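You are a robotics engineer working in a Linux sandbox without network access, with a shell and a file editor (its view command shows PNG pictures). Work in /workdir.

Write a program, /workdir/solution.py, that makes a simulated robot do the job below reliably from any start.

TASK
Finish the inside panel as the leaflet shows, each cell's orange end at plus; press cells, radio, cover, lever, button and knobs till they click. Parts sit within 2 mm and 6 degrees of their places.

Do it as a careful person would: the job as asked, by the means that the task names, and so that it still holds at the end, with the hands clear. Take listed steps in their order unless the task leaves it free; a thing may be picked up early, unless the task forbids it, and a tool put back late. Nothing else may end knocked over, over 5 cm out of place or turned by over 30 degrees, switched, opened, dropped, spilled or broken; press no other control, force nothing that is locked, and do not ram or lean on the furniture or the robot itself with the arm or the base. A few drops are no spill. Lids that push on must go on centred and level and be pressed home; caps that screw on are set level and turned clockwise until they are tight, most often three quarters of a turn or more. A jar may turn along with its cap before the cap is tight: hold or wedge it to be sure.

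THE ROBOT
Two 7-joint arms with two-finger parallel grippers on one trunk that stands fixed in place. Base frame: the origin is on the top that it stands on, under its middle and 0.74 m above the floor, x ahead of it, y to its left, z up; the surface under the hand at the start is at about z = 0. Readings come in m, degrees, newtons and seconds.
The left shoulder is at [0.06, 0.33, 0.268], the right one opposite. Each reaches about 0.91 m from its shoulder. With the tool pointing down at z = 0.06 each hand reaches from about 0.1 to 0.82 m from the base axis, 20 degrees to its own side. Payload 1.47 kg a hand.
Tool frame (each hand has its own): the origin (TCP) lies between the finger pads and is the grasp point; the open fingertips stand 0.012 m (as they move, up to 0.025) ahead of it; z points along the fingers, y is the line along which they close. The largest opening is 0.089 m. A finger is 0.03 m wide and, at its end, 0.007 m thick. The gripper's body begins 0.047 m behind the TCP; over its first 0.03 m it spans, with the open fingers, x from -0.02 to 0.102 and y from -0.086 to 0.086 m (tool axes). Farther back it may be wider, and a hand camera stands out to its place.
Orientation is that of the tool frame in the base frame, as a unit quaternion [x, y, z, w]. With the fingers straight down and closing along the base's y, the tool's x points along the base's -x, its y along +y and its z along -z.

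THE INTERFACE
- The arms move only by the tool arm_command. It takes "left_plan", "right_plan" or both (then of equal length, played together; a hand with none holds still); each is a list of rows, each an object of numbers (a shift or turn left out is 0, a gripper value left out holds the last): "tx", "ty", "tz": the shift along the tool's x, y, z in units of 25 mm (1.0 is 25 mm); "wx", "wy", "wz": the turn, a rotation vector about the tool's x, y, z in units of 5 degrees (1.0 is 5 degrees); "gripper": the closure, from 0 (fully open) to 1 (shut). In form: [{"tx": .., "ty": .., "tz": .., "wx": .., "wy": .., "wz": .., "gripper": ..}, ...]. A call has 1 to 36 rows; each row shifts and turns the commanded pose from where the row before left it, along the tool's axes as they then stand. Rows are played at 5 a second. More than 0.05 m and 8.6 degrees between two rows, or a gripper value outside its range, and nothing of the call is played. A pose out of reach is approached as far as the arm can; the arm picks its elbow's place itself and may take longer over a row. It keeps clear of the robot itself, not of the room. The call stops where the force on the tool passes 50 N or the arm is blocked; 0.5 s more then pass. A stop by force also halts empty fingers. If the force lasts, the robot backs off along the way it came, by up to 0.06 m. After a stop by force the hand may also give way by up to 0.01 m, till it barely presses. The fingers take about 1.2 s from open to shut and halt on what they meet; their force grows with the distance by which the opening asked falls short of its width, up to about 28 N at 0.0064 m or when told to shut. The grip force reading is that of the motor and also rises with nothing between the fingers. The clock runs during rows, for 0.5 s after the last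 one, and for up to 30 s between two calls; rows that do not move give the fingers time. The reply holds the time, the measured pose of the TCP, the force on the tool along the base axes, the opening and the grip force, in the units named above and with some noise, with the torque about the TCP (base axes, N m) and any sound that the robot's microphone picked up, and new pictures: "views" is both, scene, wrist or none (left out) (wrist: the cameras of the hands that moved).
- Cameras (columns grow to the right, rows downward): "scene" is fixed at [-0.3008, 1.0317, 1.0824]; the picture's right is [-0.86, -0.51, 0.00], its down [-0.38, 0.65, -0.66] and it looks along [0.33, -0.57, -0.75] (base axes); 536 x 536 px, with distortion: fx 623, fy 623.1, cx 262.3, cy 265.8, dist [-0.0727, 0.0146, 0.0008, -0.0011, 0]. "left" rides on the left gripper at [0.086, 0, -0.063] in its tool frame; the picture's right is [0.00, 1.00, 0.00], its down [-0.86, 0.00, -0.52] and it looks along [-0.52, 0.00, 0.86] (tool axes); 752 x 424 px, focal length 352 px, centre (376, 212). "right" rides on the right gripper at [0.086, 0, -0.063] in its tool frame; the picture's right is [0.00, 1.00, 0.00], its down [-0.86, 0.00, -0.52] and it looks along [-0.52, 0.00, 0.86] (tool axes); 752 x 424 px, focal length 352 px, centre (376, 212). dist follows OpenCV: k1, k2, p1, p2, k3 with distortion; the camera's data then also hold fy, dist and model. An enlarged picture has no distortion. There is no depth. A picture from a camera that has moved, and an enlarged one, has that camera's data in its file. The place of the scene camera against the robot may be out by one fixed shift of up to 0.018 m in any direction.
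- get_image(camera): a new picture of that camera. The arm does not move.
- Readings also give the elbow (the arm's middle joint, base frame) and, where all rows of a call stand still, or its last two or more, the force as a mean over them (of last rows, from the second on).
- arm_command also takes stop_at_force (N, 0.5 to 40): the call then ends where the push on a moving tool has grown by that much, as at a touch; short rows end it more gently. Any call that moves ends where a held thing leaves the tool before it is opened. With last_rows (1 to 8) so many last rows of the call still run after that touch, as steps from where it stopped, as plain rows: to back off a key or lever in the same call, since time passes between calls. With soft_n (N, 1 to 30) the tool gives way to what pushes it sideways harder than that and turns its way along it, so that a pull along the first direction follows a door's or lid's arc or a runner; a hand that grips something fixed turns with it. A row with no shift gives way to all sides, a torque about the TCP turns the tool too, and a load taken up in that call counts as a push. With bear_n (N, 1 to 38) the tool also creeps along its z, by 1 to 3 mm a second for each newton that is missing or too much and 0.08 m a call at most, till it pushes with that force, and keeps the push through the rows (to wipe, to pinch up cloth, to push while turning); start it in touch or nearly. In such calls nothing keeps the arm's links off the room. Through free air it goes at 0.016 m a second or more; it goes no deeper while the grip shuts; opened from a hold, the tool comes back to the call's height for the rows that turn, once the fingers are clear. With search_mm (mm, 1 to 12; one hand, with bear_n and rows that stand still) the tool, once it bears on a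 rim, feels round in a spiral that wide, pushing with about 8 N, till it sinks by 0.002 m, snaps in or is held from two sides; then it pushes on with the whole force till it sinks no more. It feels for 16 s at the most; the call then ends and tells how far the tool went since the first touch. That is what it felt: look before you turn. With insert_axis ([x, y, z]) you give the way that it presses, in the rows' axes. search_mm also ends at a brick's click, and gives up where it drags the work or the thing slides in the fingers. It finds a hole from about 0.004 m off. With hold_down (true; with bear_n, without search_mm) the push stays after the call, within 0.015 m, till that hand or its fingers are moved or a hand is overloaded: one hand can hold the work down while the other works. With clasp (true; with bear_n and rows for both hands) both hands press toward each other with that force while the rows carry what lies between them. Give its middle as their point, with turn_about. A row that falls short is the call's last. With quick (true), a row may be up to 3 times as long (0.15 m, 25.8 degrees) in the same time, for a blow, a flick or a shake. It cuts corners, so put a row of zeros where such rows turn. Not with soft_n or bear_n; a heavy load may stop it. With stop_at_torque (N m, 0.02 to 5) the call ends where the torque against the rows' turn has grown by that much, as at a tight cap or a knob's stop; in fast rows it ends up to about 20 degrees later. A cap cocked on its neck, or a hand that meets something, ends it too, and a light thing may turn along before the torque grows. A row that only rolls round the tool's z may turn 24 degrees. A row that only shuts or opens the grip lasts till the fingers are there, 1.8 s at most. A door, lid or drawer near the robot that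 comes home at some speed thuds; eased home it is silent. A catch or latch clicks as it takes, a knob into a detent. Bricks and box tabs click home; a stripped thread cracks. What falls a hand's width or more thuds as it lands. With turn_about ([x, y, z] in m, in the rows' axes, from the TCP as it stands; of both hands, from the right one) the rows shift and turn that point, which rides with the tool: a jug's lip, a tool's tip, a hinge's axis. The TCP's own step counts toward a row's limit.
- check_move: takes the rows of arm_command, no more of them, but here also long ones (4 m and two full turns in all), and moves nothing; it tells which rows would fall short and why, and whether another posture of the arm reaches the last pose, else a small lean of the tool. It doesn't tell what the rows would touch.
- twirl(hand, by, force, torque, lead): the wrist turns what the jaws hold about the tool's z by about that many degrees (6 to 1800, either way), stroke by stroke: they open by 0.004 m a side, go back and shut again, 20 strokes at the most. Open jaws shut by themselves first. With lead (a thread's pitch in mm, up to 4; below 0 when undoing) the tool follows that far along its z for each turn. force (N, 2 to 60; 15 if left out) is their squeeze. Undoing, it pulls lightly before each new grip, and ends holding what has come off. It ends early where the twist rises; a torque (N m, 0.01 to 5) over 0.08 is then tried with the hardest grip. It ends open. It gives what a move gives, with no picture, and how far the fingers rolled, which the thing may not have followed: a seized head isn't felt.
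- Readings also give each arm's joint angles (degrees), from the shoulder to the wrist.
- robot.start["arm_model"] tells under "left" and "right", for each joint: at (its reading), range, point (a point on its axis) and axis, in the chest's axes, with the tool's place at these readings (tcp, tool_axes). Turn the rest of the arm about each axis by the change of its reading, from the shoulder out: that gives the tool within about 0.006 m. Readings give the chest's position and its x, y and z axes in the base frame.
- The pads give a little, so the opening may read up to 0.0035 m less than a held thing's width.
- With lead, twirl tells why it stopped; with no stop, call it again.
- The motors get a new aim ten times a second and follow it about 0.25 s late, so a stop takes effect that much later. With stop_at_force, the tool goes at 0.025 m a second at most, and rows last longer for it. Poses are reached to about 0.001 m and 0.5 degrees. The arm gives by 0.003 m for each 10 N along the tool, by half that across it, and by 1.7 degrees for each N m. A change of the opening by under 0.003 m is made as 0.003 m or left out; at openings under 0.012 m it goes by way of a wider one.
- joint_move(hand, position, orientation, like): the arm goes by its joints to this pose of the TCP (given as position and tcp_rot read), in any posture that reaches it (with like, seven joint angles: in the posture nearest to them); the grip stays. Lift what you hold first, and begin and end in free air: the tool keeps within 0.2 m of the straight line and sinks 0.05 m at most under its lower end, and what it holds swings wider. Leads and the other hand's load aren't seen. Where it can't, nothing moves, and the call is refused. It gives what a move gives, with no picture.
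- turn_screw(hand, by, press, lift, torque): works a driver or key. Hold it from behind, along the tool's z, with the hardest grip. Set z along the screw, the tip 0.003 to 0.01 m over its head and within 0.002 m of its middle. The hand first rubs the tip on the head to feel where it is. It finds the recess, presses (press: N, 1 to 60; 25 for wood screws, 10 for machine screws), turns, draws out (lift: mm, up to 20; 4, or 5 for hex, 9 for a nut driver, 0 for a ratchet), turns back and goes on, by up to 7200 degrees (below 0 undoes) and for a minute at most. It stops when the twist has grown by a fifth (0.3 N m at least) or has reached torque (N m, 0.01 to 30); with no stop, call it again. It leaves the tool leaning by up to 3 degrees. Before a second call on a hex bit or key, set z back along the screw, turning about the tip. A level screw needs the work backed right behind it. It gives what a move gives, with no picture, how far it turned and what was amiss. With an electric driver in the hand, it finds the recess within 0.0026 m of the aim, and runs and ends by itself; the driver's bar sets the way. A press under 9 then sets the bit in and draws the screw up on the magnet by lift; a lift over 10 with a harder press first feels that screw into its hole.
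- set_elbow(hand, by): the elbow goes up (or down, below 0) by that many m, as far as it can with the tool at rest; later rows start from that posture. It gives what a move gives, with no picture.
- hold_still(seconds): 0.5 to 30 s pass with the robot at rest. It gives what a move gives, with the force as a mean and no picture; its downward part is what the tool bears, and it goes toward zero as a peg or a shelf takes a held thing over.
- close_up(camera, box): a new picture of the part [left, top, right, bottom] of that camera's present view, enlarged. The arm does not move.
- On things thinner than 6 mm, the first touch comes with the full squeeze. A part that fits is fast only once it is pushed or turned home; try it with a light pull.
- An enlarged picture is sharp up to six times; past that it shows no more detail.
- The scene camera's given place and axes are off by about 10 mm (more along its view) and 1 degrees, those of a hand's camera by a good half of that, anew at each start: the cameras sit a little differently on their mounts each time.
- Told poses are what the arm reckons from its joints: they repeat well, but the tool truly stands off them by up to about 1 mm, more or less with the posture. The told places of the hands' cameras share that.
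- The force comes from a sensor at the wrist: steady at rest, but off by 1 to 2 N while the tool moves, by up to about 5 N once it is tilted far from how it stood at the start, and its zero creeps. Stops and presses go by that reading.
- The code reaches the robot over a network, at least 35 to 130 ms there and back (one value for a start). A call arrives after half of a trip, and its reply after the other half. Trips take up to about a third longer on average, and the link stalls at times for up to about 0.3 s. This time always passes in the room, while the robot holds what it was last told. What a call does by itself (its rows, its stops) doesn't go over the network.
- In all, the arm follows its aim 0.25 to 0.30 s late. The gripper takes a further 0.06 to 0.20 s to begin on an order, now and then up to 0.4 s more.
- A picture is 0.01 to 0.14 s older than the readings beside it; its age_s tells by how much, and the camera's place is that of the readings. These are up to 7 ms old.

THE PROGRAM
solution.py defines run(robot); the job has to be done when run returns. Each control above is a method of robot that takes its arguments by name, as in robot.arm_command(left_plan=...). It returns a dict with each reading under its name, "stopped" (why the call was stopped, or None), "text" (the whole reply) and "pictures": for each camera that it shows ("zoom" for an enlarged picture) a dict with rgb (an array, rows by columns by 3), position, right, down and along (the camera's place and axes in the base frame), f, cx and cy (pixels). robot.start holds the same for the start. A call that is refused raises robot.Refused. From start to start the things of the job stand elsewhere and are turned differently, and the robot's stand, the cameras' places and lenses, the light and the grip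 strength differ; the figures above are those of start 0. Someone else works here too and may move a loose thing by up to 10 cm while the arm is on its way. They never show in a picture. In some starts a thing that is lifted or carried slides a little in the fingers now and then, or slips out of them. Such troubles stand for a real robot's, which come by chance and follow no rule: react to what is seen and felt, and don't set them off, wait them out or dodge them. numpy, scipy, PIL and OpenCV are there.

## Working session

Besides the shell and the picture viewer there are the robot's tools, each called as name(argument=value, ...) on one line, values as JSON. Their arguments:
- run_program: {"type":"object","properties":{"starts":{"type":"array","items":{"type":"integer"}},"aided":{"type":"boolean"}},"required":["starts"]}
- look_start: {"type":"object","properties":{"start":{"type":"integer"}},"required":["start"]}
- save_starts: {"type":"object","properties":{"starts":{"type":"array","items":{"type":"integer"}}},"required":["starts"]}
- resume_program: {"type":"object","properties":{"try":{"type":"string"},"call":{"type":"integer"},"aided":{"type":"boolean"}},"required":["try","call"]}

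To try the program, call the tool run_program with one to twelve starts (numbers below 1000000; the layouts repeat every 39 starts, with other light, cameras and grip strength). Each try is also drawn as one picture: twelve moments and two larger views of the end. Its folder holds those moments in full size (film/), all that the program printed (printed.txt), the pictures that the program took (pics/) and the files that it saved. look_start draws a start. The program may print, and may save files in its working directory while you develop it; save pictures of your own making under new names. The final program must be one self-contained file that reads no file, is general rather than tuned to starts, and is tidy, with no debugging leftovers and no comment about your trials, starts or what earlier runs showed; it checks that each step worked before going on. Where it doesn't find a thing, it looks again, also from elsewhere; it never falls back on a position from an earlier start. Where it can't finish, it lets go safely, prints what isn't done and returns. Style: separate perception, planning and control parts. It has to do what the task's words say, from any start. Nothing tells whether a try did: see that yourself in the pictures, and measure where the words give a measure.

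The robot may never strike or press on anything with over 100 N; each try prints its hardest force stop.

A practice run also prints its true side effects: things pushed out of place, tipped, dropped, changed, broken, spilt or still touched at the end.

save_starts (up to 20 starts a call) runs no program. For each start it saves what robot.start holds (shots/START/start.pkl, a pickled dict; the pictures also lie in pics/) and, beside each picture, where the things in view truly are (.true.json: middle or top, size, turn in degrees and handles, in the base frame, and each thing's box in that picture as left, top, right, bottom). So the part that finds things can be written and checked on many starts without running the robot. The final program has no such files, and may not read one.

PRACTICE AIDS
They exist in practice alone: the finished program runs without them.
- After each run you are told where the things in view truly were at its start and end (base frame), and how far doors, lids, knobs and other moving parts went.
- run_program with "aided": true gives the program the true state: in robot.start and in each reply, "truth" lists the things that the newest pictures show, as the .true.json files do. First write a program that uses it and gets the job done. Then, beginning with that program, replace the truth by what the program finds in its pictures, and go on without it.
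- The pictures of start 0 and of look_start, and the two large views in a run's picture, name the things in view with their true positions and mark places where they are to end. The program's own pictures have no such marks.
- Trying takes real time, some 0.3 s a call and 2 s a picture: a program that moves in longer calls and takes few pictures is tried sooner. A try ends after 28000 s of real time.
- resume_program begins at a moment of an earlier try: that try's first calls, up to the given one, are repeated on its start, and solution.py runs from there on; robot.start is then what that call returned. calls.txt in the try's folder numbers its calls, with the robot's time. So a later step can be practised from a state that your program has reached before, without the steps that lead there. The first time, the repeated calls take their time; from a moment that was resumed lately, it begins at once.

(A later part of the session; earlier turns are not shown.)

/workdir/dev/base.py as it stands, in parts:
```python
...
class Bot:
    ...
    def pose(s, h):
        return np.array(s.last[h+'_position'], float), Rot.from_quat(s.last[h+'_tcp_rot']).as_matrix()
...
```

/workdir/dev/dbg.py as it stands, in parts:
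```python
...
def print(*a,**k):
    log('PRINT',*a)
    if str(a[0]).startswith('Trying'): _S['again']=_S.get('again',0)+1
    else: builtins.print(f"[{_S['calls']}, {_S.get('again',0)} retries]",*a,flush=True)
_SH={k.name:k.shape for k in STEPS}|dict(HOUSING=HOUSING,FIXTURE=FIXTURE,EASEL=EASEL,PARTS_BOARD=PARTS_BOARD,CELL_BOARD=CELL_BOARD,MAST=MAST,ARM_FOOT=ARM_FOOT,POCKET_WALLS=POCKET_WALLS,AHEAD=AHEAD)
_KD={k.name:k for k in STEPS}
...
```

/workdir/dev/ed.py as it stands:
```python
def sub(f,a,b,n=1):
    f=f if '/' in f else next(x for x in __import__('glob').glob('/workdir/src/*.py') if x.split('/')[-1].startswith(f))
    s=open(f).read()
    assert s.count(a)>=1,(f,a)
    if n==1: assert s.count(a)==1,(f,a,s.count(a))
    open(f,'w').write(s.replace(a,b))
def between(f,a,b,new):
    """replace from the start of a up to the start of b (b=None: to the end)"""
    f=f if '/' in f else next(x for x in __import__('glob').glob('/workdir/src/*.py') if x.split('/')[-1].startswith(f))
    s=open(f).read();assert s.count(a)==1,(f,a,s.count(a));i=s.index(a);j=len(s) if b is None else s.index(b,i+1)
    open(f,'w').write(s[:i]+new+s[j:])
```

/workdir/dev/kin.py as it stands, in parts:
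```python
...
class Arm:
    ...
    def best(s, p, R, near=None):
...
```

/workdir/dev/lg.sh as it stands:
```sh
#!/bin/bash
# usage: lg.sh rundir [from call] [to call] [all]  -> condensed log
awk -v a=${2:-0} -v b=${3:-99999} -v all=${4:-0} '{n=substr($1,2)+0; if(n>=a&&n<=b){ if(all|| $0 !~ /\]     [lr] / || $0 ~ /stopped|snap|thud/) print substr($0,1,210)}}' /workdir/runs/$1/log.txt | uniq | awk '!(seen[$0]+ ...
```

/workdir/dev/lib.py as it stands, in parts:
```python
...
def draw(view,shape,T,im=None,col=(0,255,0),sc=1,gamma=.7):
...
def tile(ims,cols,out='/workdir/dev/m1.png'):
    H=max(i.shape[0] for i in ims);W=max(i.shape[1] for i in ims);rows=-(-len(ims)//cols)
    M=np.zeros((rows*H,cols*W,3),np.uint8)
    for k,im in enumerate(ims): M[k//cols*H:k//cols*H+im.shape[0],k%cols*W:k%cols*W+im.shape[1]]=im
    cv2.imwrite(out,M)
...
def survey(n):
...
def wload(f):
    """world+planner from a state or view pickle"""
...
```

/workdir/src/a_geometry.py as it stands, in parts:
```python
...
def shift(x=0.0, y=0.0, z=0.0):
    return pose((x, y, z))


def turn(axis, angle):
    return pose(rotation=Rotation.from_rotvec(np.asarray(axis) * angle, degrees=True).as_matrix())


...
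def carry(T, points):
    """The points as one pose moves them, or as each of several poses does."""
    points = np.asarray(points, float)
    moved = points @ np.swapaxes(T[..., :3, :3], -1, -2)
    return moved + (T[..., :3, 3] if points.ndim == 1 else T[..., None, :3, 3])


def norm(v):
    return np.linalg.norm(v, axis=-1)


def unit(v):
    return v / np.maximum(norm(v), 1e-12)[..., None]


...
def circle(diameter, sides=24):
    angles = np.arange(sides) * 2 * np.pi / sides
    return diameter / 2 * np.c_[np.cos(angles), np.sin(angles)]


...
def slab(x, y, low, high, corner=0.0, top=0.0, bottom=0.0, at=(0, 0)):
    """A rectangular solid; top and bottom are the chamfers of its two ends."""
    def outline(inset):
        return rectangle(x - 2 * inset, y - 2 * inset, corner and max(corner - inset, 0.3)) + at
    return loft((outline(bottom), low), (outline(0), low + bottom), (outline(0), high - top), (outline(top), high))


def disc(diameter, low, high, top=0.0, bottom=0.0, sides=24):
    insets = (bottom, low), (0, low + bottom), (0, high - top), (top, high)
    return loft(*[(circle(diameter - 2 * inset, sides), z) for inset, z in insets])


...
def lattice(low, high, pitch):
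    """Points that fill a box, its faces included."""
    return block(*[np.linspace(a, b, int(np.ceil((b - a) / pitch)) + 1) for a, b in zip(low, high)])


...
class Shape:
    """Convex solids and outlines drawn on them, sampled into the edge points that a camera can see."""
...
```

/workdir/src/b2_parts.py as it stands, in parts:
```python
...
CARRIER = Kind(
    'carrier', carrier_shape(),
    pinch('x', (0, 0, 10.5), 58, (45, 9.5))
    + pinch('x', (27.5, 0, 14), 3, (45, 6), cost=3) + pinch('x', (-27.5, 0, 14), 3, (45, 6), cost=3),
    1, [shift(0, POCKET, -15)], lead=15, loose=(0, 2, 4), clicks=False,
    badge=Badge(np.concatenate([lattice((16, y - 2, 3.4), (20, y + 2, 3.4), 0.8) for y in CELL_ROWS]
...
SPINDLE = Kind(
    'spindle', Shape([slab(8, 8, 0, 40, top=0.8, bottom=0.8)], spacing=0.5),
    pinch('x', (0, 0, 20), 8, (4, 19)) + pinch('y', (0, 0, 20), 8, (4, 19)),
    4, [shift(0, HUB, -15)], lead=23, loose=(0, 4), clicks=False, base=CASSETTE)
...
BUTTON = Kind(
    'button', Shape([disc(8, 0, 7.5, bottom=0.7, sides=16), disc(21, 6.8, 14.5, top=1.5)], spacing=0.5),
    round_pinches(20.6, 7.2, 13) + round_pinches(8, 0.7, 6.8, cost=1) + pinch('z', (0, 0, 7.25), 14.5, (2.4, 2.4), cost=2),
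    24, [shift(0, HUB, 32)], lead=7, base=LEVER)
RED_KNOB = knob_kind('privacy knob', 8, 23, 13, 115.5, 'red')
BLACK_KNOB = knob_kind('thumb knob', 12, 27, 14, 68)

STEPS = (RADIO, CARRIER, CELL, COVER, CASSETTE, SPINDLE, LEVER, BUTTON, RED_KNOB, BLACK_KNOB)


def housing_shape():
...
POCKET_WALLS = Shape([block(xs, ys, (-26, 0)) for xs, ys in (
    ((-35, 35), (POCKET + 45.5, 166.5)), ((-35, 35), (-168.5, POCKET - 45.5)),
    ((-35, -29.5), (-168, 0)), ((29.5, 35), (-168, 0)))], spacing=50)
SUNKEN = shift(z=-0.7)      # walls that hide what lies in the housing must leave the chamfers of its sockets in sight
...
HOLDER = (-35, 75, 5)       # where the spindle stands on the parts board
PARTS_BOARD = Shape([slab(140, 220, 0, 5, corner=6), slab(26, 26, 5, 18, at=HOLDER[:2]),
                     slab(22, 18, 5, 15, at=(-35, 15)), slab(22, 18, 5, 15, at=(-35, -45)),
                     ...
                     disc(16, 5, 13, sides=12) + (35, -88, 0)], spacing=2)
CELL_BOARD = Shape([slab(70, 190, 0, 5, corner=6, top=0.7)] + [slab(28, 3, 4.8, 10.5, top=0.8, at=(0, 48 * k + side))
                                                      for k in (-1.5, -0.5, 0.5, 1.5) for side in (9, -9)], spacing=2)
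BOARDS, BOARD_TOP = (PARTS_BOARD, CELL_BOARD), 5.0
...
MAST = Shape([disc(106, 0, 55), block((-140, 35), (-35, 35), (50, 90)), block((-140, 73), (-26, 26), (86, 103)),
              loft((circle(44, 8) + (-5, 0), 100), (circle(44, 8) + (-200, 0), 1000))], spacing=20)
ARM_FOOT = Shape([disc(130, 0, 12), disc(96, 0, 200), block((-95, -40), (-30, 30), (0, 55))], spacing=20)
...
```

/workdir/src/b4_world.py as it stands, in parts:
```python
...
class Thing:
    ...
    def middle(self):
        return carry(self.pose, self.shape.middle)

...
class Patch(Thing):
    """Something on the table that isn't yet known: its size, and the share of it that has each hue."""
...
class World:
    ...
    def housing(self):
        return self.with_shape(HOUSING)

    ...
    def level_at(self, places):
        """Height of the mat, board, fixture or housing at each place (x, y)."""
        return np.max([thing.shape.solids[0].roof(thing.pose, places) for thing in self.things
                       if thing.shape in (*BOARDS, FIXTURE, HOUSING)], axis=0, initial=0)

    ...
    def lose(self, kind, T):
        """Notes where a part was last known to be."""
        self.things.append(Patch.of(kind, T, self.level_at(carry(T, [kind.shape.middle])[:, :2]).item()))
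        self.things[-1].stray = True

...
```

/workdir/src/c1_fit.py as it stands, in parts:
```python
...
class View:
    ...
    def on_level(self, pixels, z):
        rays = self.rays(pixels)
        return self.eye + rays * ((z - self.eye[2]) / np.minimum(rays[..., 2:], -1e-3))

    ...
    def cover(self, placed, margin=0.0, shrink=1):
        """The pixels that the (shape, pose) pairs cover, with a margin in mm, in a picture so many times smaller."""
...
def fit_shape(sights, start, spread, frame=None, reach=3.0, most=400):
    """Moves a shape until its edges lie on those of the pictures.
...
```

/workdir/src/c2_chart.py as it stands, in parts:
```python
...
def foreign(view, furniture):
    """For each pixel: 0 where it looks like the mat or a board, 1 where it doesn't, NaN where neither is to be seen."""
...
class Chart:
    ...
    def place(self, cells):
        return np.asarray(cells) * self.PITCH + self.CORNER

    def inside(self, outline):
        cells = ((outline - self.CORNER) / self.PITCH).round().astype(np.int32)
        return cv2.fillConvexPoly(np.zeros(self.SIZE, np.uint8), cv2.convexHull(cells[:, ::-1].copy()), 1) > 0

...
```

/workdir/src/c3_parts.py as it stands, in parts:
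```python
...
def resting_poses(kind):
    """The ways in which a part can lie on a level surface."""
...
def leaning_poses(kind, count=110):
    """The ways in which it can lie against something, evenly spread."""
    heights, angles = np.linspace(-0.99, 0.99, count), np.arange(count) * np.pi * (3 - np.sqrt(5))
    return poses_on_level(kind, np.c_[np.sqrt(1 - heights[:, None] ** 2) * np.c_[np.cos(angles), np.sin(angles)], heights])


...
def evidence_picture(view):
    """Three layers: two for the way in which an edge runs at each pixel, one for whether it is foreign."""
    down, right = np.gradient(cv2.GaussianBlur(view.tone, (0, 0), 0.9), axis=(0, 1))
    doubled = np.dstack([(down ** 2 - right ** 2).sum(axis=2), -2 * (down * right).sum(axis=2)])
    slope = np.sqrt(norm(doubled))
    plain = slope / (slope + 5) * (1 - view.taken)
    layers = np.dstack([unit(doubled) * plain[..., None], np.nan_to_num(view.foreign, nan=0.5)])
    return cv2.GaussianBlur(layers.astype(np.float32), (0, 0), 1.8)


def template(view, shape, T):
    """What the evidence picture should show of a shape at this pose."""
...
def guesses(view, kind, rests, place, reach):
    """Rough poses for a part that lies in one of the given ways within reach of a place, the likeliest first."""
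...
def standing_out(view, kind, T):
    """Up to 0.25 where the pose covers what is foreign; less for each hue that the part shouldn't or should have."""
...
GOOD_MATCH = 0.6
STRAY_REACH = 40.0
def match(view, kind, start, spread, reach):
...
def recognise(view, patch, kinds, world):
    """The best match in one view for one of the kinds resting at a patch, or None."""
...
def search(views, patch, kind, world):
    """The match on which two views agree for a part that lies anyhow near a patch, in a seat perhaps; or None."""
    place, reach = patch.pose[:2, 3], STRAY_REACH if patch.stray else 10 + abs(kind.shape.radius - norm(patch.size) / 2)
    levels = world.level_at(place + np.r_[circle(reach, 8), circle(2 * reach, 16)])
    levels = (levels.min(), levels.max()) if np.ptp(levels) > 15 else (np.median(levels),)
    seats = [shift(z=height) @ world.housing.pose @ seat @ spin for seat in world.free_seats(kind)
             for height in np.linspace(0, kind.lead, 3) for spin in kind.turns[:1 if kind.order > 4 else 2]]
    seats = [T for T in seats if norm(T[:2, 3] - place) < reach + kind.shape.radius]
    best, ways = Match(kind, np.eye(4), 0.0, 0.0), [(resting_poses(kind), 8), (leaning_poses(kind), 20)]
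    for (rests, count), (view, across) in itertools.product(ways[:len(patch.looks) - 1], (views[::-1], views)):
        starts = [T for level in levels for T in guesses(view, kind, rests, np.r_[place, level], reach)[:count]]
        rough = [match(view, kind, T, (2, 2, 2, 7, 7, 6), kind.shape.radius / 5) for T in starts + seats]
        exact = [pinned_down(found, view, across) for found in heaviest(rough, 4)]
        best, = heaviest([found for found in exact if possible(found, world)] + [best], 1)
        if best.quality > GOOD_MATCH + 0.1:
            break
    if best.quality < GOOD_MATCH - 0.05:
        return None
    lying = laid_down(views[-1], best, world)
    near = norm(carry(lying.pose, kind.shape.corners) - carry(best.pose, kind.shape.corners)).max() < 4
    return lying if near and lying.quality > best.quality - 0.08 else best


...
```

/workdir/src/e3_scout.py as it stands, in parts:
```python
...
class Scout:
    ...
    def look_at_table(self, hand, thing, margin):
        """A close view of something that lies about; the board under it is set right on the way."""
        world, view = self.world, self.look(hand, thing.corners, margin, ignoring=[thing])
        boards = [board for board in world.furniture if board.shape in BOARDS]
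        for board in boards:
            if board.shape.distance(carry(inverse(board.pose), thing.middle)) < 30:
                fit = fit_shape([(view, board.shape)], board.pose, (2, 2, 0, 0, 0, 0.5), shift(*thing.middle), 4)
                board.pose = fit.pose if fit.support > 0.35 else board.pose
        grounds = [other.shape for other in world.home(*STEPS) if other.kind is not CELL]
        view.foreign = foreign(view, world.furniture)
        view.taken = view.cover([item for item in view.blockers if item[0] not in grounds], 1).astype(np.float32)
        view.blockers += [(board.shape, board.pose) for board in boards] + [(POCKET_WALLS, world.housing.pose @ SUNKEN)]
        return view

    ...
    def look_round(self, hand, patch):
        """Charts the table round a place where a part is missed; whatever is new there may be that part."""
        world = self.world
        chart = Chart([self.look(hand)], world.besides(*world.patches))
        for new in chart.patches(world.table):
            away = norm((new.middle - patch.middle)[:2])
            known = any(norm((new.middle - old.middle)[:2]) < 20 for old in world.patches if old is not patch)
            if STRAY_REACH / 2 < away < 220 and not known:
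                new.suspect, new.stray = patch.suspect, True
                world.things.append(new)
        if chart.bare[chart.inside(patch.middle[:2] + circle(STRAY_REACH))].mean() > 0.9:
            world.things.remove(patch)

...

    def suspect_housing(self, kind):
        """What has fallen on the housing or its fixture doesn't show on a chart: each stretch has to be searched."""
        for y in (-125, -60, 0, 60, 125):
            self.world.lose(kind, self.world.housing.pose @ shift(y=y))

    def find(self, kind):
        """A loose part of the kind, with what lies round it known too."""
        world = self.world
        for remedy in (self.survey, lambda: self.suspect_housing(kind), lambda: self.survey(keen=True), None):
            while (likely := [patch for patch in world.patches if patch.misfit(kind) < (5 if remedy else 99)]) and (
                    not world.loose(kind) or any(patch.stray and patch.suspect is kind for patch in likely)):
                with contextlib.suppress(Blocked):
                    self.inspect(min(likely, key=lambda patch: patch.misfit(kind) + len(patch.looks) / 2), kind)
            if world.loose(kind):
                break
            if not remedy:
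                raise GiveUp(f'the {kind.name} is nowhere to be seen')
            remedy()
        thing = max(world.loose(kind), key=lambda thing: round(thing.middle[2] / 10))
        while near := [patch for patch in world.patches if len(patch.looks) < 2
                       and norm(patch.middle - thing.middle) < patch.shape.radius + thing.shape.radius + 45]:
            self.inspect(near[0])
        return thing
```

View /workdir/dev/m1.png

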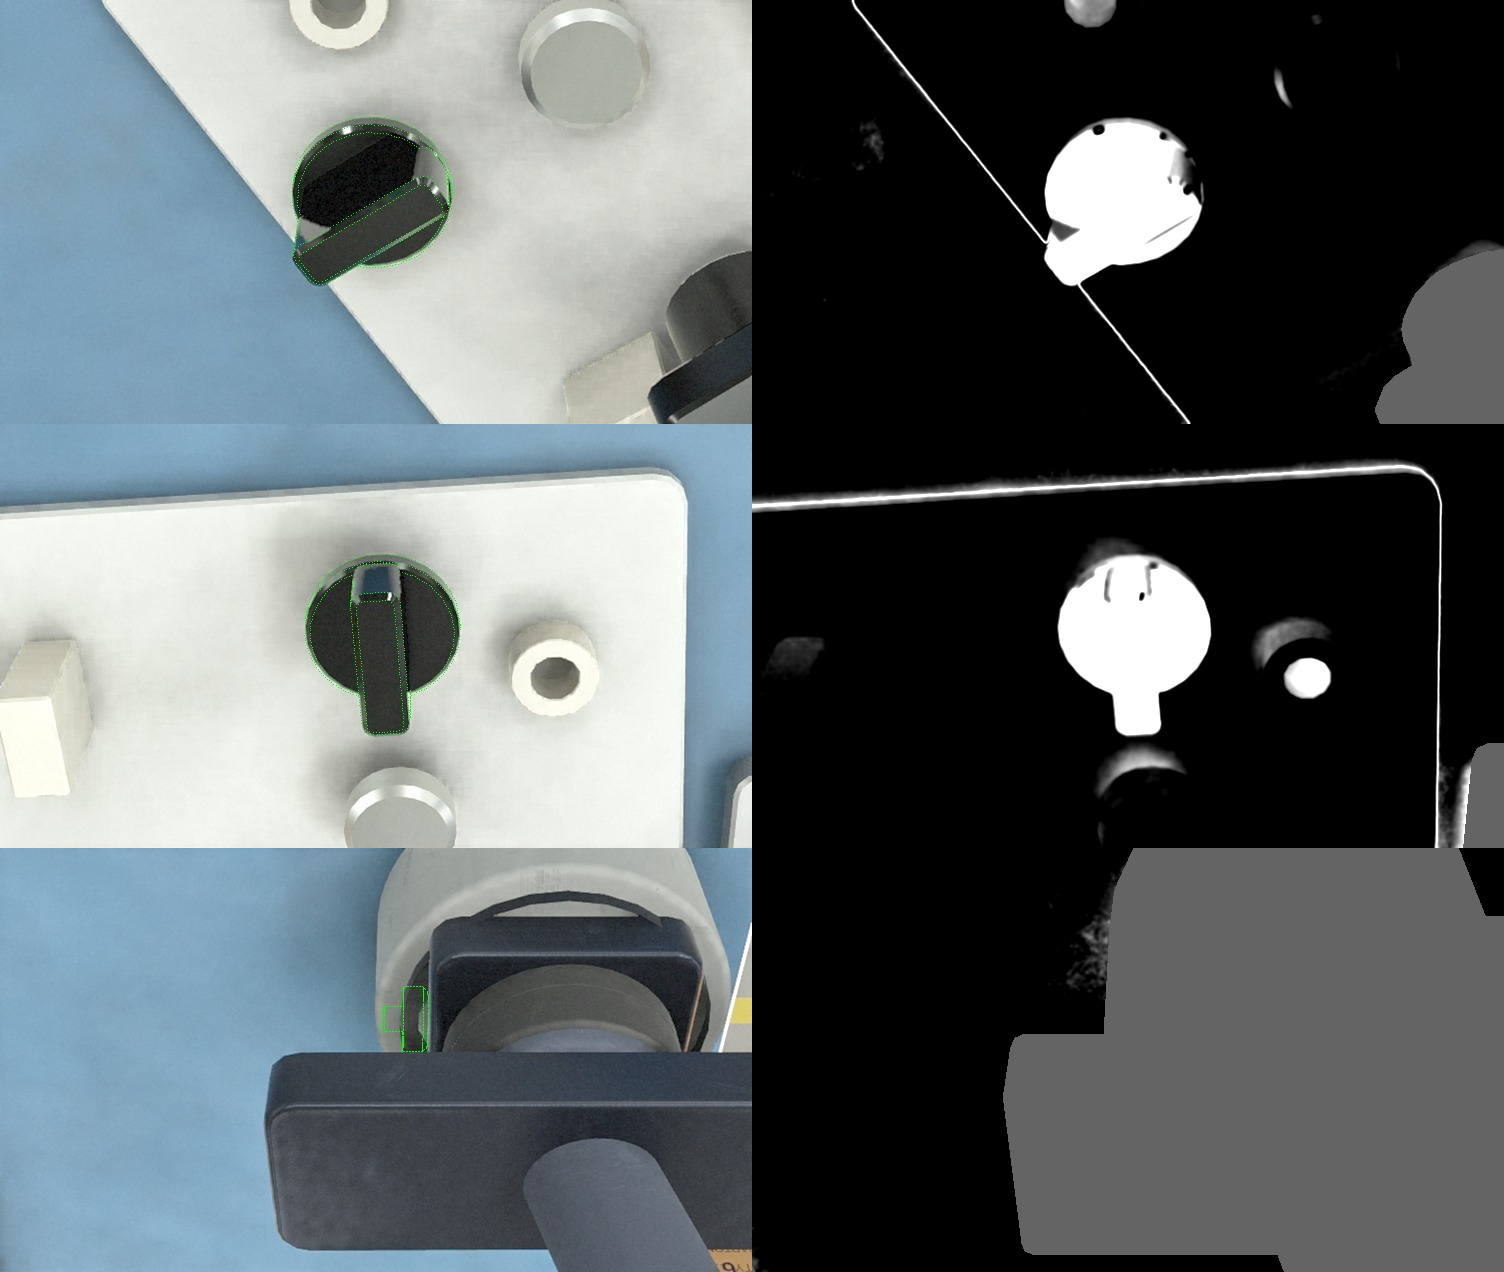

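```bash
cd /workdir; export OMP_NUM_THREADS=1; grep -E "(recognise|search|confirm).*" runs/029_start127/log.txt | grep -v "> None" | awk '{n=substr($1,2)+0; if(n>420) print}' | grep -v "knob', 0" | cut -c1-200; cat dev/p1.txt; cat src/c1_fit.py | sed -n 1,191p
```

```text
[622 2446.3]   recognise 24s [ 284.9 -257.3] [ 35.  207.6] ['thumb knob', 'button', 'privacy knob'] -> ('button', 0.64, False, array([ 121.3, -320.3,    7.5]), 44, None)
[732 2951.9]   search 44s [270.  -74.1  35. ] [25. 25.] button -> (0.56, array([ 252.1, -111.7,   51.6]), 92, None)
[737 2987.7]   confirm button [-7.8 -2.8 -1.1  0.3 -0.6  0.5] 0.47 [ 244.3 -114.5   50.5]
[740 3014.2]   confirm button [-1.4 -0.1 -0.5  2.  -0.2 -0.5] 0.45 [ 242.9 -114.6   50.1]
[785 3184.3]   recognise 8s [48.7 40.3] [ 9.8 28.4] ['button', 'thumb knob', 'privacy knob'] -> ('button', 0.6, False, array([41.5, 27. , 10.4]), 90, None)
0


# ======================================================================================
# Perception: pictures and the fitting of shapes to them
# ======================================================================================

class View:
    """A hand camera's picture with the pose of the tool and of the camera (x to the right, y down, z along)."""

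    def __init__(self, picture, tcp, mount):
        axes = Rotation.from_matrix(np.array([picture[k] for k in ('right', 'down', 'along')]).T).as_matrix()
        self.tool = pose(tcp, axes @ CAMERA[:3, :3].T)
        self.pose = self.tool @ mount
        self.focal = float(picture['f'])
        self.centre = np.array([picture['cx'], picture['cy']]) - 0.5
        self.rgb = np.asarray(picture['rgb'])
        self.size = np.array(self.rgb.shape[1::-1])
        self.blockers = []      # (shape, pose) of what is known to stand in the picture
        self.foreign = None     # for each pixel, how unlike the bare ground it is
        self.taken = None       # for each pixel, whether it shows something on which no part can lie

    def tone(self):
        return 255 * (self.rgb.astype(np.float32) / 255) ** 0.7

    def colour(self):
        """For each pixel, in logarithms: how much bluer than red it is, how poor in green, and how bright."""
        levels = np.log(cv2.GaussianBlur(self.rgb.astype(np.float32), (0, 0), 1.5) + 8)
        return levels @ np.array([[-1, 1, 1 / 3], [0, -2, 1 / 3], [1, 1, 1 / 3]], np.float32)

    def placed(self, T):
        """The same picture as if the camera had this pose, with nothing in the way."""
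        view = copy.copy(self)
        view.pose, view.blockers = T, []
        return view

    def window(self, point, pitch, half):
        """A square piece of the view round a point, with one pixel for each pitch mm there."""
        scale = self.depth(point) / self.focal / pitch
        view, offset = copy.copy(self), half - scale * self.project(point)
        view.focal, view.centre, view.size = scale * self.focal, scale * self.centre + offset, np.full(2, 2 * half + 1)
        for layer in ('tone', 'foreign', 'taken'):
            smooth = cv2.GaussianBlur(getattr(self, layer), (0, 0), 0.4 / scale)
            setattr(view, layer, cv2.warpAffine(smooth, np.c_[scale * np.eye(2), offset], view.size,
                                                borderMode=cv2.BORDER_REPLICATE))
        return view

    @property
    def eye(self):
        return self.pose[:3, 3]

    def depth(self, points):
        return (points - self.eye) @ self.pose[:3, 2]

    def project(self, points):
        local = (points - self.eye) @ self.pose[:3, :3]
        return local[..., :2] / np.maximum(local[..., 2:], 1.0) * self.focal + self.centre

    def rays(self, pixels):
        flat = (np.asarray(pixels, float) - self.centre) / self.focal
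        return np.concatenate([flat, np.ones_like(flat[..., :1])], axis=-1) @ self.pose[:3, :3].T

    def on_level(self, pixels, z):
        rays = self.rays(pixels)
        return self.eye + rays * ((z - self.eye[2]) / np.minimum(rays[..., 2:], -1e-3))

    def holds(self, pixels, margin=0.0):
        return ((pixels >= margin) & (pixels <= self.size - 1 - margin)).all(axis=-1)

    def blocked(self, points, skin=-0.5):
        """Whether one of the shapes known to be in the picture hides each point."""
        hidden = np.zeros(len(points), bool)
        for shape, T in self.blockers:
            back = inverse(T)
            hidden |= shape.hides(carry(back, points), carry(back, self.eye), skin)
        return hidden

    def cover(self, placed, margin=0.0, shrink=1):
        """The pixels that the (shape, pose) pairs cover, with a margin in mm, in a picture so many times smaller."""
        mask = np.zeros(self.size[::-1] // shrink, np.uint8)
        for shape, T in placed:
            for solid in shape.solids:
                corners = carry(inverse(self.pose) @ T, solid.corners)
                front, back = corners[corners[:, 2] > 30], corners[corners[:, 2] <= 30, None]
                cuts = front + (back - front) * (front[:, 2:] - 30) / (front[:, 2:] - back[..., 2:])
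                corners = np.r_[front, cuts.reshape(-1, 3)]
                if margin:
                    corners = (corners[:, None] + at_height(circle(2 * margin, 8), 0)).reshape(-1, 3)
                if len(corners):
                    pixels = (corners[:, :2] / corners[:, 2:] * self.focal + self.centre + 0.5) / shrink - 0.5
                    cv2.fillConvexPoly(mask, cv2.convexHull((pixels * 4).round().astype(np.int32)), 1, shift=2)
        return mask > 0

    @staticmethod
    def sample(image, pixels):
        grid = pixels.reshape(len(pixels), -1, 2).astype(np.float32)
        values = cv2.remap(image, grid[..., 0], grid[..., 1], cv2.INTER_LINEAR, borderMode=cv2.BORDER_REPLICATE)
        return values.reshape(*pixels.shape[:-1], *image.shape[2:])

    def edges_near(self, pixels, normals, reach, keep=5):
        """Offsets (pixels along the normals) and weights of the strongest edges near each pixel."""
        offsets = np.arange(-int(reach) - 4, int(reach) + 4.1, 0.5)
        along = normals[:, ::-1] * [1, -1]
        lines = pixels[:, None] + offsets[:, None] * normals[:, None]
        profile = sum(self.sample(self.tone, lines + k * along[:, None]) for k in (-2, -1, 0, 1, 2)) / 5
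        slope = 2 * norm(ndimage.gaussian_filter1d(profile, 1.4, axis=1, order=1))
        before, here, after = slope[:, 5:-7], slope[:, 6:-6], slope[:, 7:-5]
        broad = ndimage.minimum_filter1d(slope, 13, axis=1)[:, 6:-6]
        strength = np.where((here > before) & (here >= after), np.maximum(here - broad - 1.0, 0), 0)
        place = offsets[6:-6] + 0.25 * (before - after) / np.minimum(before - 2 * here + after, -1e-6)
        best = np.argsort(-strength, axis=1)[:, :keep]
        strength = np.take_along_axis(strength, best, axis=1)
        return np.take_along_axis(place, best, axis=1), strength / (strength + 3.0)


@dataclass
class Fit:
    pose: np.ndarray
    support: float              # share of the edges in sight that the pictures confirm
    outline: float              # the same for the outline alone
    length: float               # of the edges in sight, as they appear


def edge_evidence(view, shape, T, frame, reach, most):
    """For the edge points in sight: how they move with the frame, and the picture's edges near them (mm)."""
    index, rim = shape.seen_from(carry(inverse(T), view.eye))
    points = carry(T, shape.points[index])
    usable = np.flatnonzero(view.holds(view.project(points), 4) & (view.depth(points) > 20))
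    usable = usable[~view.blocked(points[usable])]
    stride = shape.spacing * max(1, len(usable) / most)
    usable = usable[np.linspace(0, len(usable) - 1, min(most, len(usable))).astype(int)]
    index, rim, points = index[usable], rim[usable], points[usable]
    pixels = view.project(points)
    along = view.project(points + shape.tangents[index] @ T[:3, :3].T * 0.1) - pixels
    scale = view.focal / view.depth(points)
    usable = norm(along) > 0.02 * scale
    if usable.sum() < 6:
        return None
    rim, points, pixels, scale = rim[usable], points[usable], pixels[usable], scale[usable]
    normals, lengths = unit(along[usable])[:, ::-1] * [1, -1], stride * norm(along[usable]) / scale / 0.1
    motions = [np.broadcast_to(axis, points.shape) for axis in frame[:3, :3].T]
    motions += [np.radians(np.cross(axis, points - frame[:3, 3])) for axis in frame[:3, :3].T]
    rates = np.array([((view.project(points + 0.01 * m) - pixels) * normals).sum(axis=1) for m in motions]).T
    offsets, weights = view.edges_near(pixels, normals, np.clip(reach * np.median(scale), 3, 70))
    return rates * 100 / scale[:, None], offsets / scale[:, None], weights, 1 / scale, rim, lengths


def fit_shape(sights, start, spread, frame=None, reach=3.0, most=400):
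    """Moves a shape until its edges lie on those of the pictures.

    sights lists (view, shape) or (view, shape, offset), the offset leading from the fitted pose to the
    shape's pose in that view. spread tells how far the start may be off along and about the frame's axes.
    """
    spread = np.maximum(np.asarray(spread, float), 1e-4)
    local = np.eye(4) if frame is None else inverse(start) @ frame
    random = np.random.default_rng(0)
    T, total = start, np.zeros(6)
    while True:
        found = [edge_evidence(view, shape, (offset[0] if offset else np.eye(4)) @ T,
                               (offset[0] if offset else np.eye(4)) @ T @ local, 1.5 * reach, most)
                 for view, shape, *offset in sights]
        found = [item for item in found if item]
        if not found:
            return Fit(start, 0.0, 0.0, 0.0)
        rates, offsets, weights, pixel, rim, lengths = (np.concatenate(column) for column in zip(*found))
        fine = np.hypot(0.08, 0.45 * pixel)
        steps = np.zeros((1, 6))
        if reach > 0.5:
            steps = random.normal(size=(400, 6)) * spread
            motion = np.sqrt(((steps @ rates.T) ** 2).mean(axis=1))
            steps *= np.minimum(1, random.uniform(0.1, 0.8, 400) * reach / np.maximum(motion, 1e-6))[:, None]
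            steps[0] = 0
        for width, count in zip(np.geomspace(max(reach / 4, 0.1), max(reach / 12, 0.05), 7), (24, 16, 12, 8, 6, 4, 1)):
            sigma = np.maximum(width, fine)
            error = offsets - (steps @ rates.T)[..., None]
            near = weights * np.exp(-0.5 * (error / sigma[:, None]) ** 2)
            merit = near.max(axis=2).sum(axis=1) - 1.5 * (((total + steps) / spread) ** 2).sum(axis=1)
            best = np.argsort(-merit)[:count]
            steps, error, near = steps[best], error[best], near[best]
            share = near.max(axis=2) / sigma ** 2
            pull = (near ** 3 * error).sum(axis=2) / np.maximum((near ** 3).sum(axis=2), 1e-30)
            information = (rates.T * share[:, None]) @ rates / 3
            gradient = (share * pull) @ rates / 3 - (total + steps) / spread ** 2
            steps = steps + np.linalg.solve(information + np.diag(spread ** -2), gradient[..., None])[..., 0]
        T = T @ local @ twist(steps[0]) @ inverse(local)
        total += steps[0]
        if reach <= 0.35:
            agree = (weights * np.exp(-0.5 * (error[0] / np.hypot(0.15, 1.5 * fine)[:, None]) ** 2)).max(axis=1)
            return Fit(T, agree.mean(), agree[rim].mean() if rim.any() else 0.0, lengths.sum())
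        reach = max(reach / 2.2, 0.35)
```

```bash
cd /workdir; export OMP_NUM_THREADS=1; grep -hE "  search.*-> \(" runs/02[69]*/log.txt | sed 's/.*\] \([a-z ]*\) -> (\([0-9.]*\).*/\1 \2/' | tr '\n' ';'; echo; python3 - <<'E'
exec(open('/workdir/dev/lib.py').read())
V=[]
for f in ['v0327_rec*','v0387_rec*']:
    W,P,v,d=wload('runs/029_start127/'+f+'.pkl');V.append(v)
    for c in ((312,308),(335,290),(330,300)):
        p=Patch(shift(*c,5),(70,70),{});p.suspect=BUTTON;t=time.time()
        r=recognise(v,p,[BUTTON],W);print(f,c,r and (round(r.quality,2),carry(r.pose,BUTTON.shape.middle)),round(time.time()-t))
p=Patch(shift(330,300,5),(25,25),{});p.suspect=BUTTON;p.stray=True;p.looks=[0,0]
r=search(V,p,BUTTON,W);print(r and (round(r.quality,2),carry(r.pose,BUTTON.shape.middle)))
E
cat dev/p1.txt
```

```text
radio 0.94;radio 0.95;button 0.86;button 0.83;button 0.86;button 0.9;button 0.89;radio 0.97;radio 0.92;cell 0.89;radio 0.77;cassette 0.79;lever 0.86;radio 0.87;carrier 0.77;cassette 0.8;cell 0.95;cover 0.87;carrier 0.74;lever 0.85;cell 0.86;button 0.56;button 0.95;privacy knob 0.95;
v0327_rec* (312, 308) None 3
v0327_rec* (335, 290) None 3
v0327_rec* (330, 300) None 3
v0387_rec* (312, 308) None 3
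v0387_rec* (335, 290) None 3
v0387_rec* (330, 300) None 2
(np.float64(0.55), array([353.91, 309.22,  13.42]))
0
4 | radi R c18 t0 w28 [344  59] | carr R c20 t30 w58 [ 423 -478] | cell R c27 t15 w14 [ 104 -509] | cell R c19 t30 w14 [  89 -555]
```

```bash
cd /workdir; export OMP_NUM_THREADS=1; cat > dev/t_pale.py <<'E'
exec(open('/workdir/dev/lib.py').read())
ims=[]
for f in ['v0327_rec*','v0387_rec*']:
    W,P,v,d=wload('runs/029_start127/'+f+'.pkl')
    m=match(v,BUTTON,shift(313,308,5),(3,3,.2,.3,.3,1),6);fit=fit_shape([(v,BUTTON.shape)],m.pose,(.1,)*6,reach=.3)
    print(m.quality,m.pose[:3,3],fit.support,fit.outline,standing_out(v,BUTTON,m.pose));ims.append(draw(v,BUTTON.shape,m.pose))
    g=guesses(v,BUTTON,resting_poses(BUTTON),np.array([312,308,5.]),20);print([T[:3,3].round() for T in g])
tile(ims,2)
E
python3 dev/t_pale.py
```

```text
0.7531886033638625 [311.59 307.33   4.93] 0.756056954524575 0.7301517120491526 0.002461912919509669
[array([312., 309.,   5.]), array([312., 317.,   7.]), array([315., 315.,   7.]), array([312., 312.,  20.]), array([308., 316.,   7.]), array([284., 301.,  15.]), array([311., 285.,  15.]), array([310., 299.,  15.])]
0.765323987475786 [313.16 308.39   4.92] 0.7908678727207428 0.8065769975806558 -0.03333163917814529
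[array([321., 320.,   7.]), array([320., 311.,   5.]), array([311., 308.,  15.]), array([317., 312.,  20.]), array([315., 316.,   7.]), array([295., 314.,  15.]), array([312., 313.,   7.]), array([326., 302.,  15.])]
```

View /workdir/dev/m1.png

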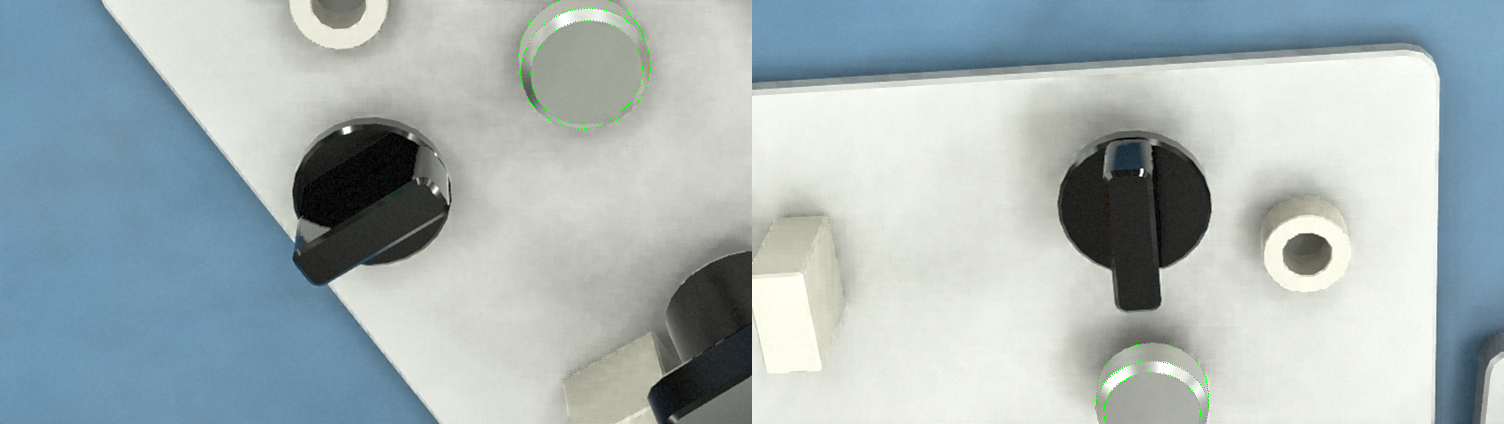

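```bash
cd /workdir; export OMP_NUM_THREADS=1; cat > /tmp/e.py <<'E'
exec(open('/workdir/dev/ed.py').read())
between('c3',"        for yaw in range(0, period, 10):","    return [T for _, T in sorted(found",'''        for yaw in range(0, period, 10):
            T = shift(*middle[:2], place[2]) @ turn(Z, yaw) @ rest
            scores = cv2.matchTemplate(picture, template(near, kind.shape, T), cv2.TM_CCORR)
            for _ in range(3 if slack > 60 else 1):
                _, score, _, corner = cv2.minMaxLoc(scores)
                cv2.circle(scores, corner, 40, -9, cv2.FILLED)
                trials.append((score, yaw, shift(*near.on_level(near.size // 2 + corner - slack, middle[2]) - middle) @ T))
        for handicap in (0, 0.05, 0.1):
            if trials:
                score, yaw, T = max(trials, key=lambda trial: trial[0])
                found.append((score - handicap, T))
                trials = [trial for trial in trials if 25 < (trial[1] - yaw) % period < period - 25
                          or norm(carry(trial[2] - T, kind.shape.middle)) > 0.8 * kind.shape.radius]
''')
E
python3 /tmp/e.py; cat > dev/t_pale.py <<'E'
exec(open('/workdir/dev/lib.py').read())
V=[]
for f in ['v0327_rec*','v0387_rec*']:
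    W,P,v,d=wload('runs/029_start127/'+f+'.pkl');V.append(v)
    if len(sys.argv)>1:
        n,T=d['items'][0];v.blockers.append((_SH[n],T));m=v.cover(v.blockers[-1:],1);v.taken[m]=1;v.foreign[v.cover(v.blockers[-1:],3)]=np.nan
    for c in ((312,308),(335,290),(330,300)):
        p=Patch(shift(*c,5),(70,70),{});p.suspect=BUTTON;t=time.time()
        r=recognise(v,p,[BUTTON],W);print(f,c,r and (round(r.quality,2),carry(r.pose,BUTTON.shape.middle)),round(time.time()-t))
    print([T[:3,3].round().tolist() for T in guesses(v,BUTTON,resting_poses(BUTTON),np.array([330,300,5.]),40)])
p=Patch(shift(330,300,5),(25,25),{});p.suspect=BUTTON;p.stray=True;p.looks=[0,0]
r=search(V,p,BUTTON,W);print(r and (round(r.quality,2),carry(r.pose,BUTTON.shape.middle)))
E
python3 dev/t_pale.py 1
```

```text
v0327_rec* (312, 308) (np.float64(0.75), array([311.6 , 307.35,  12.19])) 2
v0327_rec* (335, 290) (np.float64(0.75), array([311.6 , 307.35,  12.19])) 2
v0327_rec* (330, 300) (np.float64(0.74), array([311.6 , 307.35,  12.19])) 2
[[328.0, 278.0, 15.0], [319.0, 263.0, 15.0], [346.0, 267.0, 15.0], [334.0, 281.0, 7.0], [340.0, 277.0, 20.0], [345.0, 274.0, 7.0], [312.0, 310.0, 5.0], [339.0, 276.0, 5.0], [345.0, 277.0, 7.0], [312.0, 312.0, 20.0], [314.0, 360.0, 5.0], [327.0, 256.0, 20.0]]
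v0387_rec* (312, 308) None 3
v0387_rec* (335, 290) None 2
v0387_rec* (330, 300) None 3
[[346.0, 281.0, 19.0], [341.0, 284.0, 7.0], [351.0, 282.0, 5.0], [349.0, 289.0, 7.0], [341.0, 279.0, 15.0], [342.0, 280.0, 7.0], [356.0, 279.0, 15.0], [339.0, 284.0, 15.0], [366.0, 313.0, 5.0], [363.0, 311.0, 20.0], [321.0, 312.0, 5.0], [317.0, 312.0, 20.0]]
(np.float64(0.77), array([313.18, 308.39,  12.18]))
```

```bash
cd /workdir; export OMP_NUM_THREADS=1; cat > /tmp/e.py <<'E'
exec(open('/workdir/dev/ed.py').read())
between('b2',"PARTS_BOARD = Shape(","CELL_BOARD =",'''PEGS = Shape([slab(26, 26, 5, 18, at=HOLDER[:2]), slab(22, 18, 5, 15, at=(-35, 15)), slab(22, 18, 5, 15, at=(-35, -45)),
              slab(7.6, 7.6, 5, 20, at=(35, 73)), slab(20, 9, 5, 27, at=(35, 5)),
              disc(16, 5, 13, sides=12) + (35, -88, 0)], spacing=2)
PARTS_BOARD = Shape([slab(140, 220, 0, 5, corner=6)] + [peg.corners for peg in PEGS.solids], spacing=2)
''')
sub('b2',"BUTTON, RED_KNOB, BLACK_KNOB)\n","BUTTON, RED_KNOB, BLACK_KNOB)\nPALE = (CARRIER, SPINDLE, BUTTON)       # their colour is lost on the white boards\n")
sub('c3',"    layers = np.dstack([unit(doubled) * plain[..., None], np.nan_to_num(view.foreign, nan=0.5)])","    layers = np.dstack([unit(doubled) * plain[..., None], np.nan_to_num(view.foreign, nan=0.5) * (1 - view.taken)])")
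sub('c3',"[(resting_poses(kind), 8), (leaning_poses(kind), 20)]","[(resting_poses(kind), 12), (leaning_poses(kind), 20)]")
sub('c3',"    if best.quality < GOOD_MATCH - 0.05:","    if best.quality < GOOD_MATCH:")
sub('e3','''        view.blockers += [(board.shape, board.pose) for board in boards] + [(POCKET_WALLS, world.housing.pose @ SUNKEN)]
''','''        if isinstance(thing, Patch) and thing.suspect in PALE:
            view.taken[view.cover([(PEGS, board.pose) for board in boards if board.shape is PARTS_BOARD], 1)] = 1
        view.blockers += [(other.shape, other.pose) for other in world.furniture if other.shape in (*BOARDS, MAST, ARM_FOOT)]
        view.blockers.append((POCKET_WALLS, world.housing.pose @ SUNKEN))
''')
sub('e3','''        if chart.bare[chart.inside(patch.middle[:2] + circle(STRAY_REACH))].mean() > 0.9:
''','''        around = patch.middle[:2] + circle(STRAY_REACH)
        if chart.bare[chart.inside(around)].mean() > 0.9 and not (patch.suspect in PALE and world.level_at(around).any()):
''')
between('e3',"    def suspect_housing","        for y in (-125",'''    def suspect_boards(self, kind):
        """A pale part on a board doesn't show on a chart: each piece of the boards has to be searched."""
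        for board in (thing for thing in self.world.furniture if thing.shape in BOARDS and kind in PALE):
            reach = np.maximum(board.shape.high[:2] - 35, 0)
            for x, y, _ in lattice((*-reach, 0), (*reach, 0), 2 * STRAY_REACH):
                self.world.lose(kind, board.pose @ shift(x, y))

    def suspect_housing(self, kind):
        """Nor does what has fallen on the housing or its fixture."""
''')
sub('e3','''        for remedy in (self.survey, lambda: self.suspect_housing(kind), lambda: self.survey(keen=True), None):''','''        for remedy in (self.survey, lambda: self.suspect_boards(kind), lambda: self.suspect_housing(kind),
                       lambda: self.survey(keen=True), None):''')
E
python3 /tmp/e.py; sed -i 's/POCKET_WALLS=POCKET_WALLS,/POCKET_WALLS=POCKET_WALLS,PEGS=PEGS,/' dev/dbg.py; python3 dev/t_pale.py 1 | grep -v '^\[\['; dev/lg.sh 029_start121 128 146 1 | cut -c1-170; dev/lg.sh 029_start121 357 362 1 | cut -c1-170;  dev/lg.sh 029_start121 218 220 1 | cut -c1-170; cat dev/p1.txt
```

```text
v0327_rec* (312, 308) (np.float64(0.75), array([311.6 , 307.35,  12.19])) 2
v0327_rec* (335, 290) (np.float64(0.75), array([311.6 , 307.35,  12.19])) 2
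v0327_rec* (330, 300) (np.float64(0.74), array([311.6 , 307.35,  12.19])) 2
v0387_rec* (312, 308) None 3
v0387_rec* (335, 290) None 2
v0387_rec* (330, 300) None 3
(np.float64(0.77), array([313.18, 308.39,  12.18]))
[128 262.4]     r joint_move p [ 220.3 -294.3  102.8] e [-0.2  0.2 -0.3] gap 57.9 F [ 0.1 -0.1 -0.4]   
[129 263.6]     r rows3  p [ 220.4 -294.6   89.2] e [-0.1 -0.1  0.1] gap 57.9 F [ 0.1  0.  -0.6]   
[131 263.6]   in hand carrier [0.5 0.4 0.3 0.3 2.2 0. ] sup 0.66 0.66
[131 263.6]   socket housing moved [-0.   0.4  0.   0.   0.   0.2] sup [0.53, 0.54] base [ 0.  0.  0.  0. -0.  0.] at [ 220.6 -309.6   20. ]
[132 266.1]     r rows3  p [ 219.5 -293.7   76.2] e [-0.5  0.  -0. ] gap 57.9 F [ 0.   0.  -0.4]   
[133 269.0]     r rows10 stop_at_force=6 p [ 219.5 -293.4   65.2] e [0. 0. 0.] gap 57.9 F [0.3 1.1 0.3] stopped in row 10   
[134 270.2]     r rows3 stop_at_force=18 p [ 220.7 -293.9   62.9] e [ 0.7 -0.2  1.7] gap 57.9 F [-0.4 -0.1  5.2]   
[134 270.2]   lowered to 4.8
[135 271.8]     r grip 0.30 p [ 220.6 -294.1   62.9] e [ 0.6 -0.4  1.7] gap 62.1 F [ 0.   0.  -0.2]   
[136 273.7]     r rows6  p [ 220.1 -279.   111.3] e [ 0.4 -1.3 -0.3] gap 62.1 F [ 0.  -0.1  0.1]   
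[136 273.7]   plan_press 0s right cost 9.8 tilt 0 w 0.0 open 0 short 0.0 grip [   0.    -0.    24.3 -180.     0.     0. ]
[137 275.6]     r grip 1.00 p [ 220.3 -279.   111.4] e [ 0.6 -1.3 -0.2] gap 0.0 F [0. 0. 0.]   
[138 278.8]     r joint_move p [354.3 -52.5 318.4] e [-0.1  0.2  0.2] gap 0.0 F [ 0.1  0.6 -0.2]   
[139 281.9]     r joint_move p [ 271.2 -283.1  121.5] e [0.3 0.1 0.2] gap 0.0 F [0.1 0.5 0. ]   
[140 283.1]     r joint_move p [ 220.6 -309.7   86.6] e [-0.  -0.1 -0.2] gap 0.0 F [ 0.1  0.1 -0.2]   
[141 284.3]     r rows3  p [ 220.  -309.7   64.7] e [-0.6 -0.1 -0.1] gap 0.0 F [-0.1  0.  -0.2]   
[142 286.1]     r rows10 stop_at_force=8 p [ 220.8 -309.8   59.8] e [0. 0. 0.] gap 0.0 F [0.4 0.3 1.3] stopped in row 6 (  
[143 287.8]     r rows10 stop_at_force=22 p [ 221.2 -309.7   59.7] e [0. 0. 0.] gap 0.0 F [-0.1  0.5  3. ] stopped in row 6 (  
[144 289.6]     r rows6  p [ 220.9 -309.8  114.2] e [-0.2 -0.1 -0.5] gap 0.0 F [ 0.3  0.1 -0.5]   
[144 289.6] PRINT Trying again: the carrier is not home.
[144 289.6] ADVANCE carrier
[144 289.6]   plan_look 1s right cost 5.2 tilt 10 w 88.8 open 89 short 0.0 grip [ 285.5 -272.2  200.1  170.8   45.8  -14.9]
[145 292.2]     r grip 0.00 p [ 220.8 -309.8  113.9] e [-0.3 -0.1 -0.8] gap 88.8 F [ 0.2  0.3 -0.5]   
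[146 294.5]     r joint_move p [ 500.1 -259.6  422.1] e [-0.3  0.8  0.1] gap 88.8 F [ 0.2  0.5 -0.4]   
[357 725.8]   confirm cassette [ 0.6 -0.4  0.   0.   0.1  0. ] 0.9 [  51.6 -178.3    9. ]
[358 727.5]     l rows3  p [  51.9 -178.    71.5] e [ 0.1  0.5 -0.1] gap 35.5 F [ 0.5  0.5 -0.2]   
[359 730.0]     l rows9 stop_at_force=6 p [  52.2 -178.2   35.7] e [0.5 0.2 0.1] gap 35.5 F [ 0.7  0.4 -0.1]   
[360 731.6]     l grip 1.00 p [  52.2 -178.1   35.6] e [ 0.5  0.3 -0. ] gap 0.0 F [ 0.5  0.4 -0.3]   
[361 733.0]     l grip 0.59 p [  52.2 -178.1   35.6] e [ 0.5  0.3 -0. ] gap 35.8 F [ 0.9  0.5 -0.1]   
[362 735.4]     l rows9  p [  52.5 -178.6  121.2] e [0.6 0.  0.6] gap 35.8 F [ 0.3  0.2 -0.5]   
[362 735.4] PRINT Trying again: the fingers missed the cassette.
[362 735.4] ADVANCE cassette
[218 459.6]     r rows8 stop_at_force=6 p [ 234.5 -279.5   63.2] e [-0.3 -0.5  0.2] gap 14.1 F [ 0.1  0.2 -0.1]   
[218 459.6]   lowered to 9.16
[219 460.9]     r grip 0.80 p [ 235.6 -279.4   63.1] e [ 0.8 -0.4  0.1] gap 17.9 F [ 0.  -0.1  0.2]   
[220 462.7]     r rows6  p [ 242.4 -279.3  117.4] e [-0.3 -0.2  0.4] gap 17.9 F [ 0.4  0.2 -0.1]   
[220 462.7]   plan_press 0s None
[220 462.7] PRINT Trying again: no posture found for the next move.
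[220 462.7] ADVANCE cell
[220 462.7]   plan_look 0s right cost 5.2 tilt 5 w 88.8 open 89 short 0.0 grip [ 184.5 -504.3  269.3  172.5  -46.2    7.5]
0
4 | radi R c18 t0 w28 [344  59] | carr R c20 t30 w58 [ 423 -478] | cell R c27 t15 w14 [ 104 -509] | cell R c19 t30 w14 [  89 -555]
5 | butt L c20 t0 w21 [185 411]
7 | butt L c23 t0 w21 [101 466]
9
11 | butt R c24 t15 w8 [185 241]
13 | cell R c19 t5 w14 [ 223 -473] | cell R c20 t5 w14 [ 197 -513]
```

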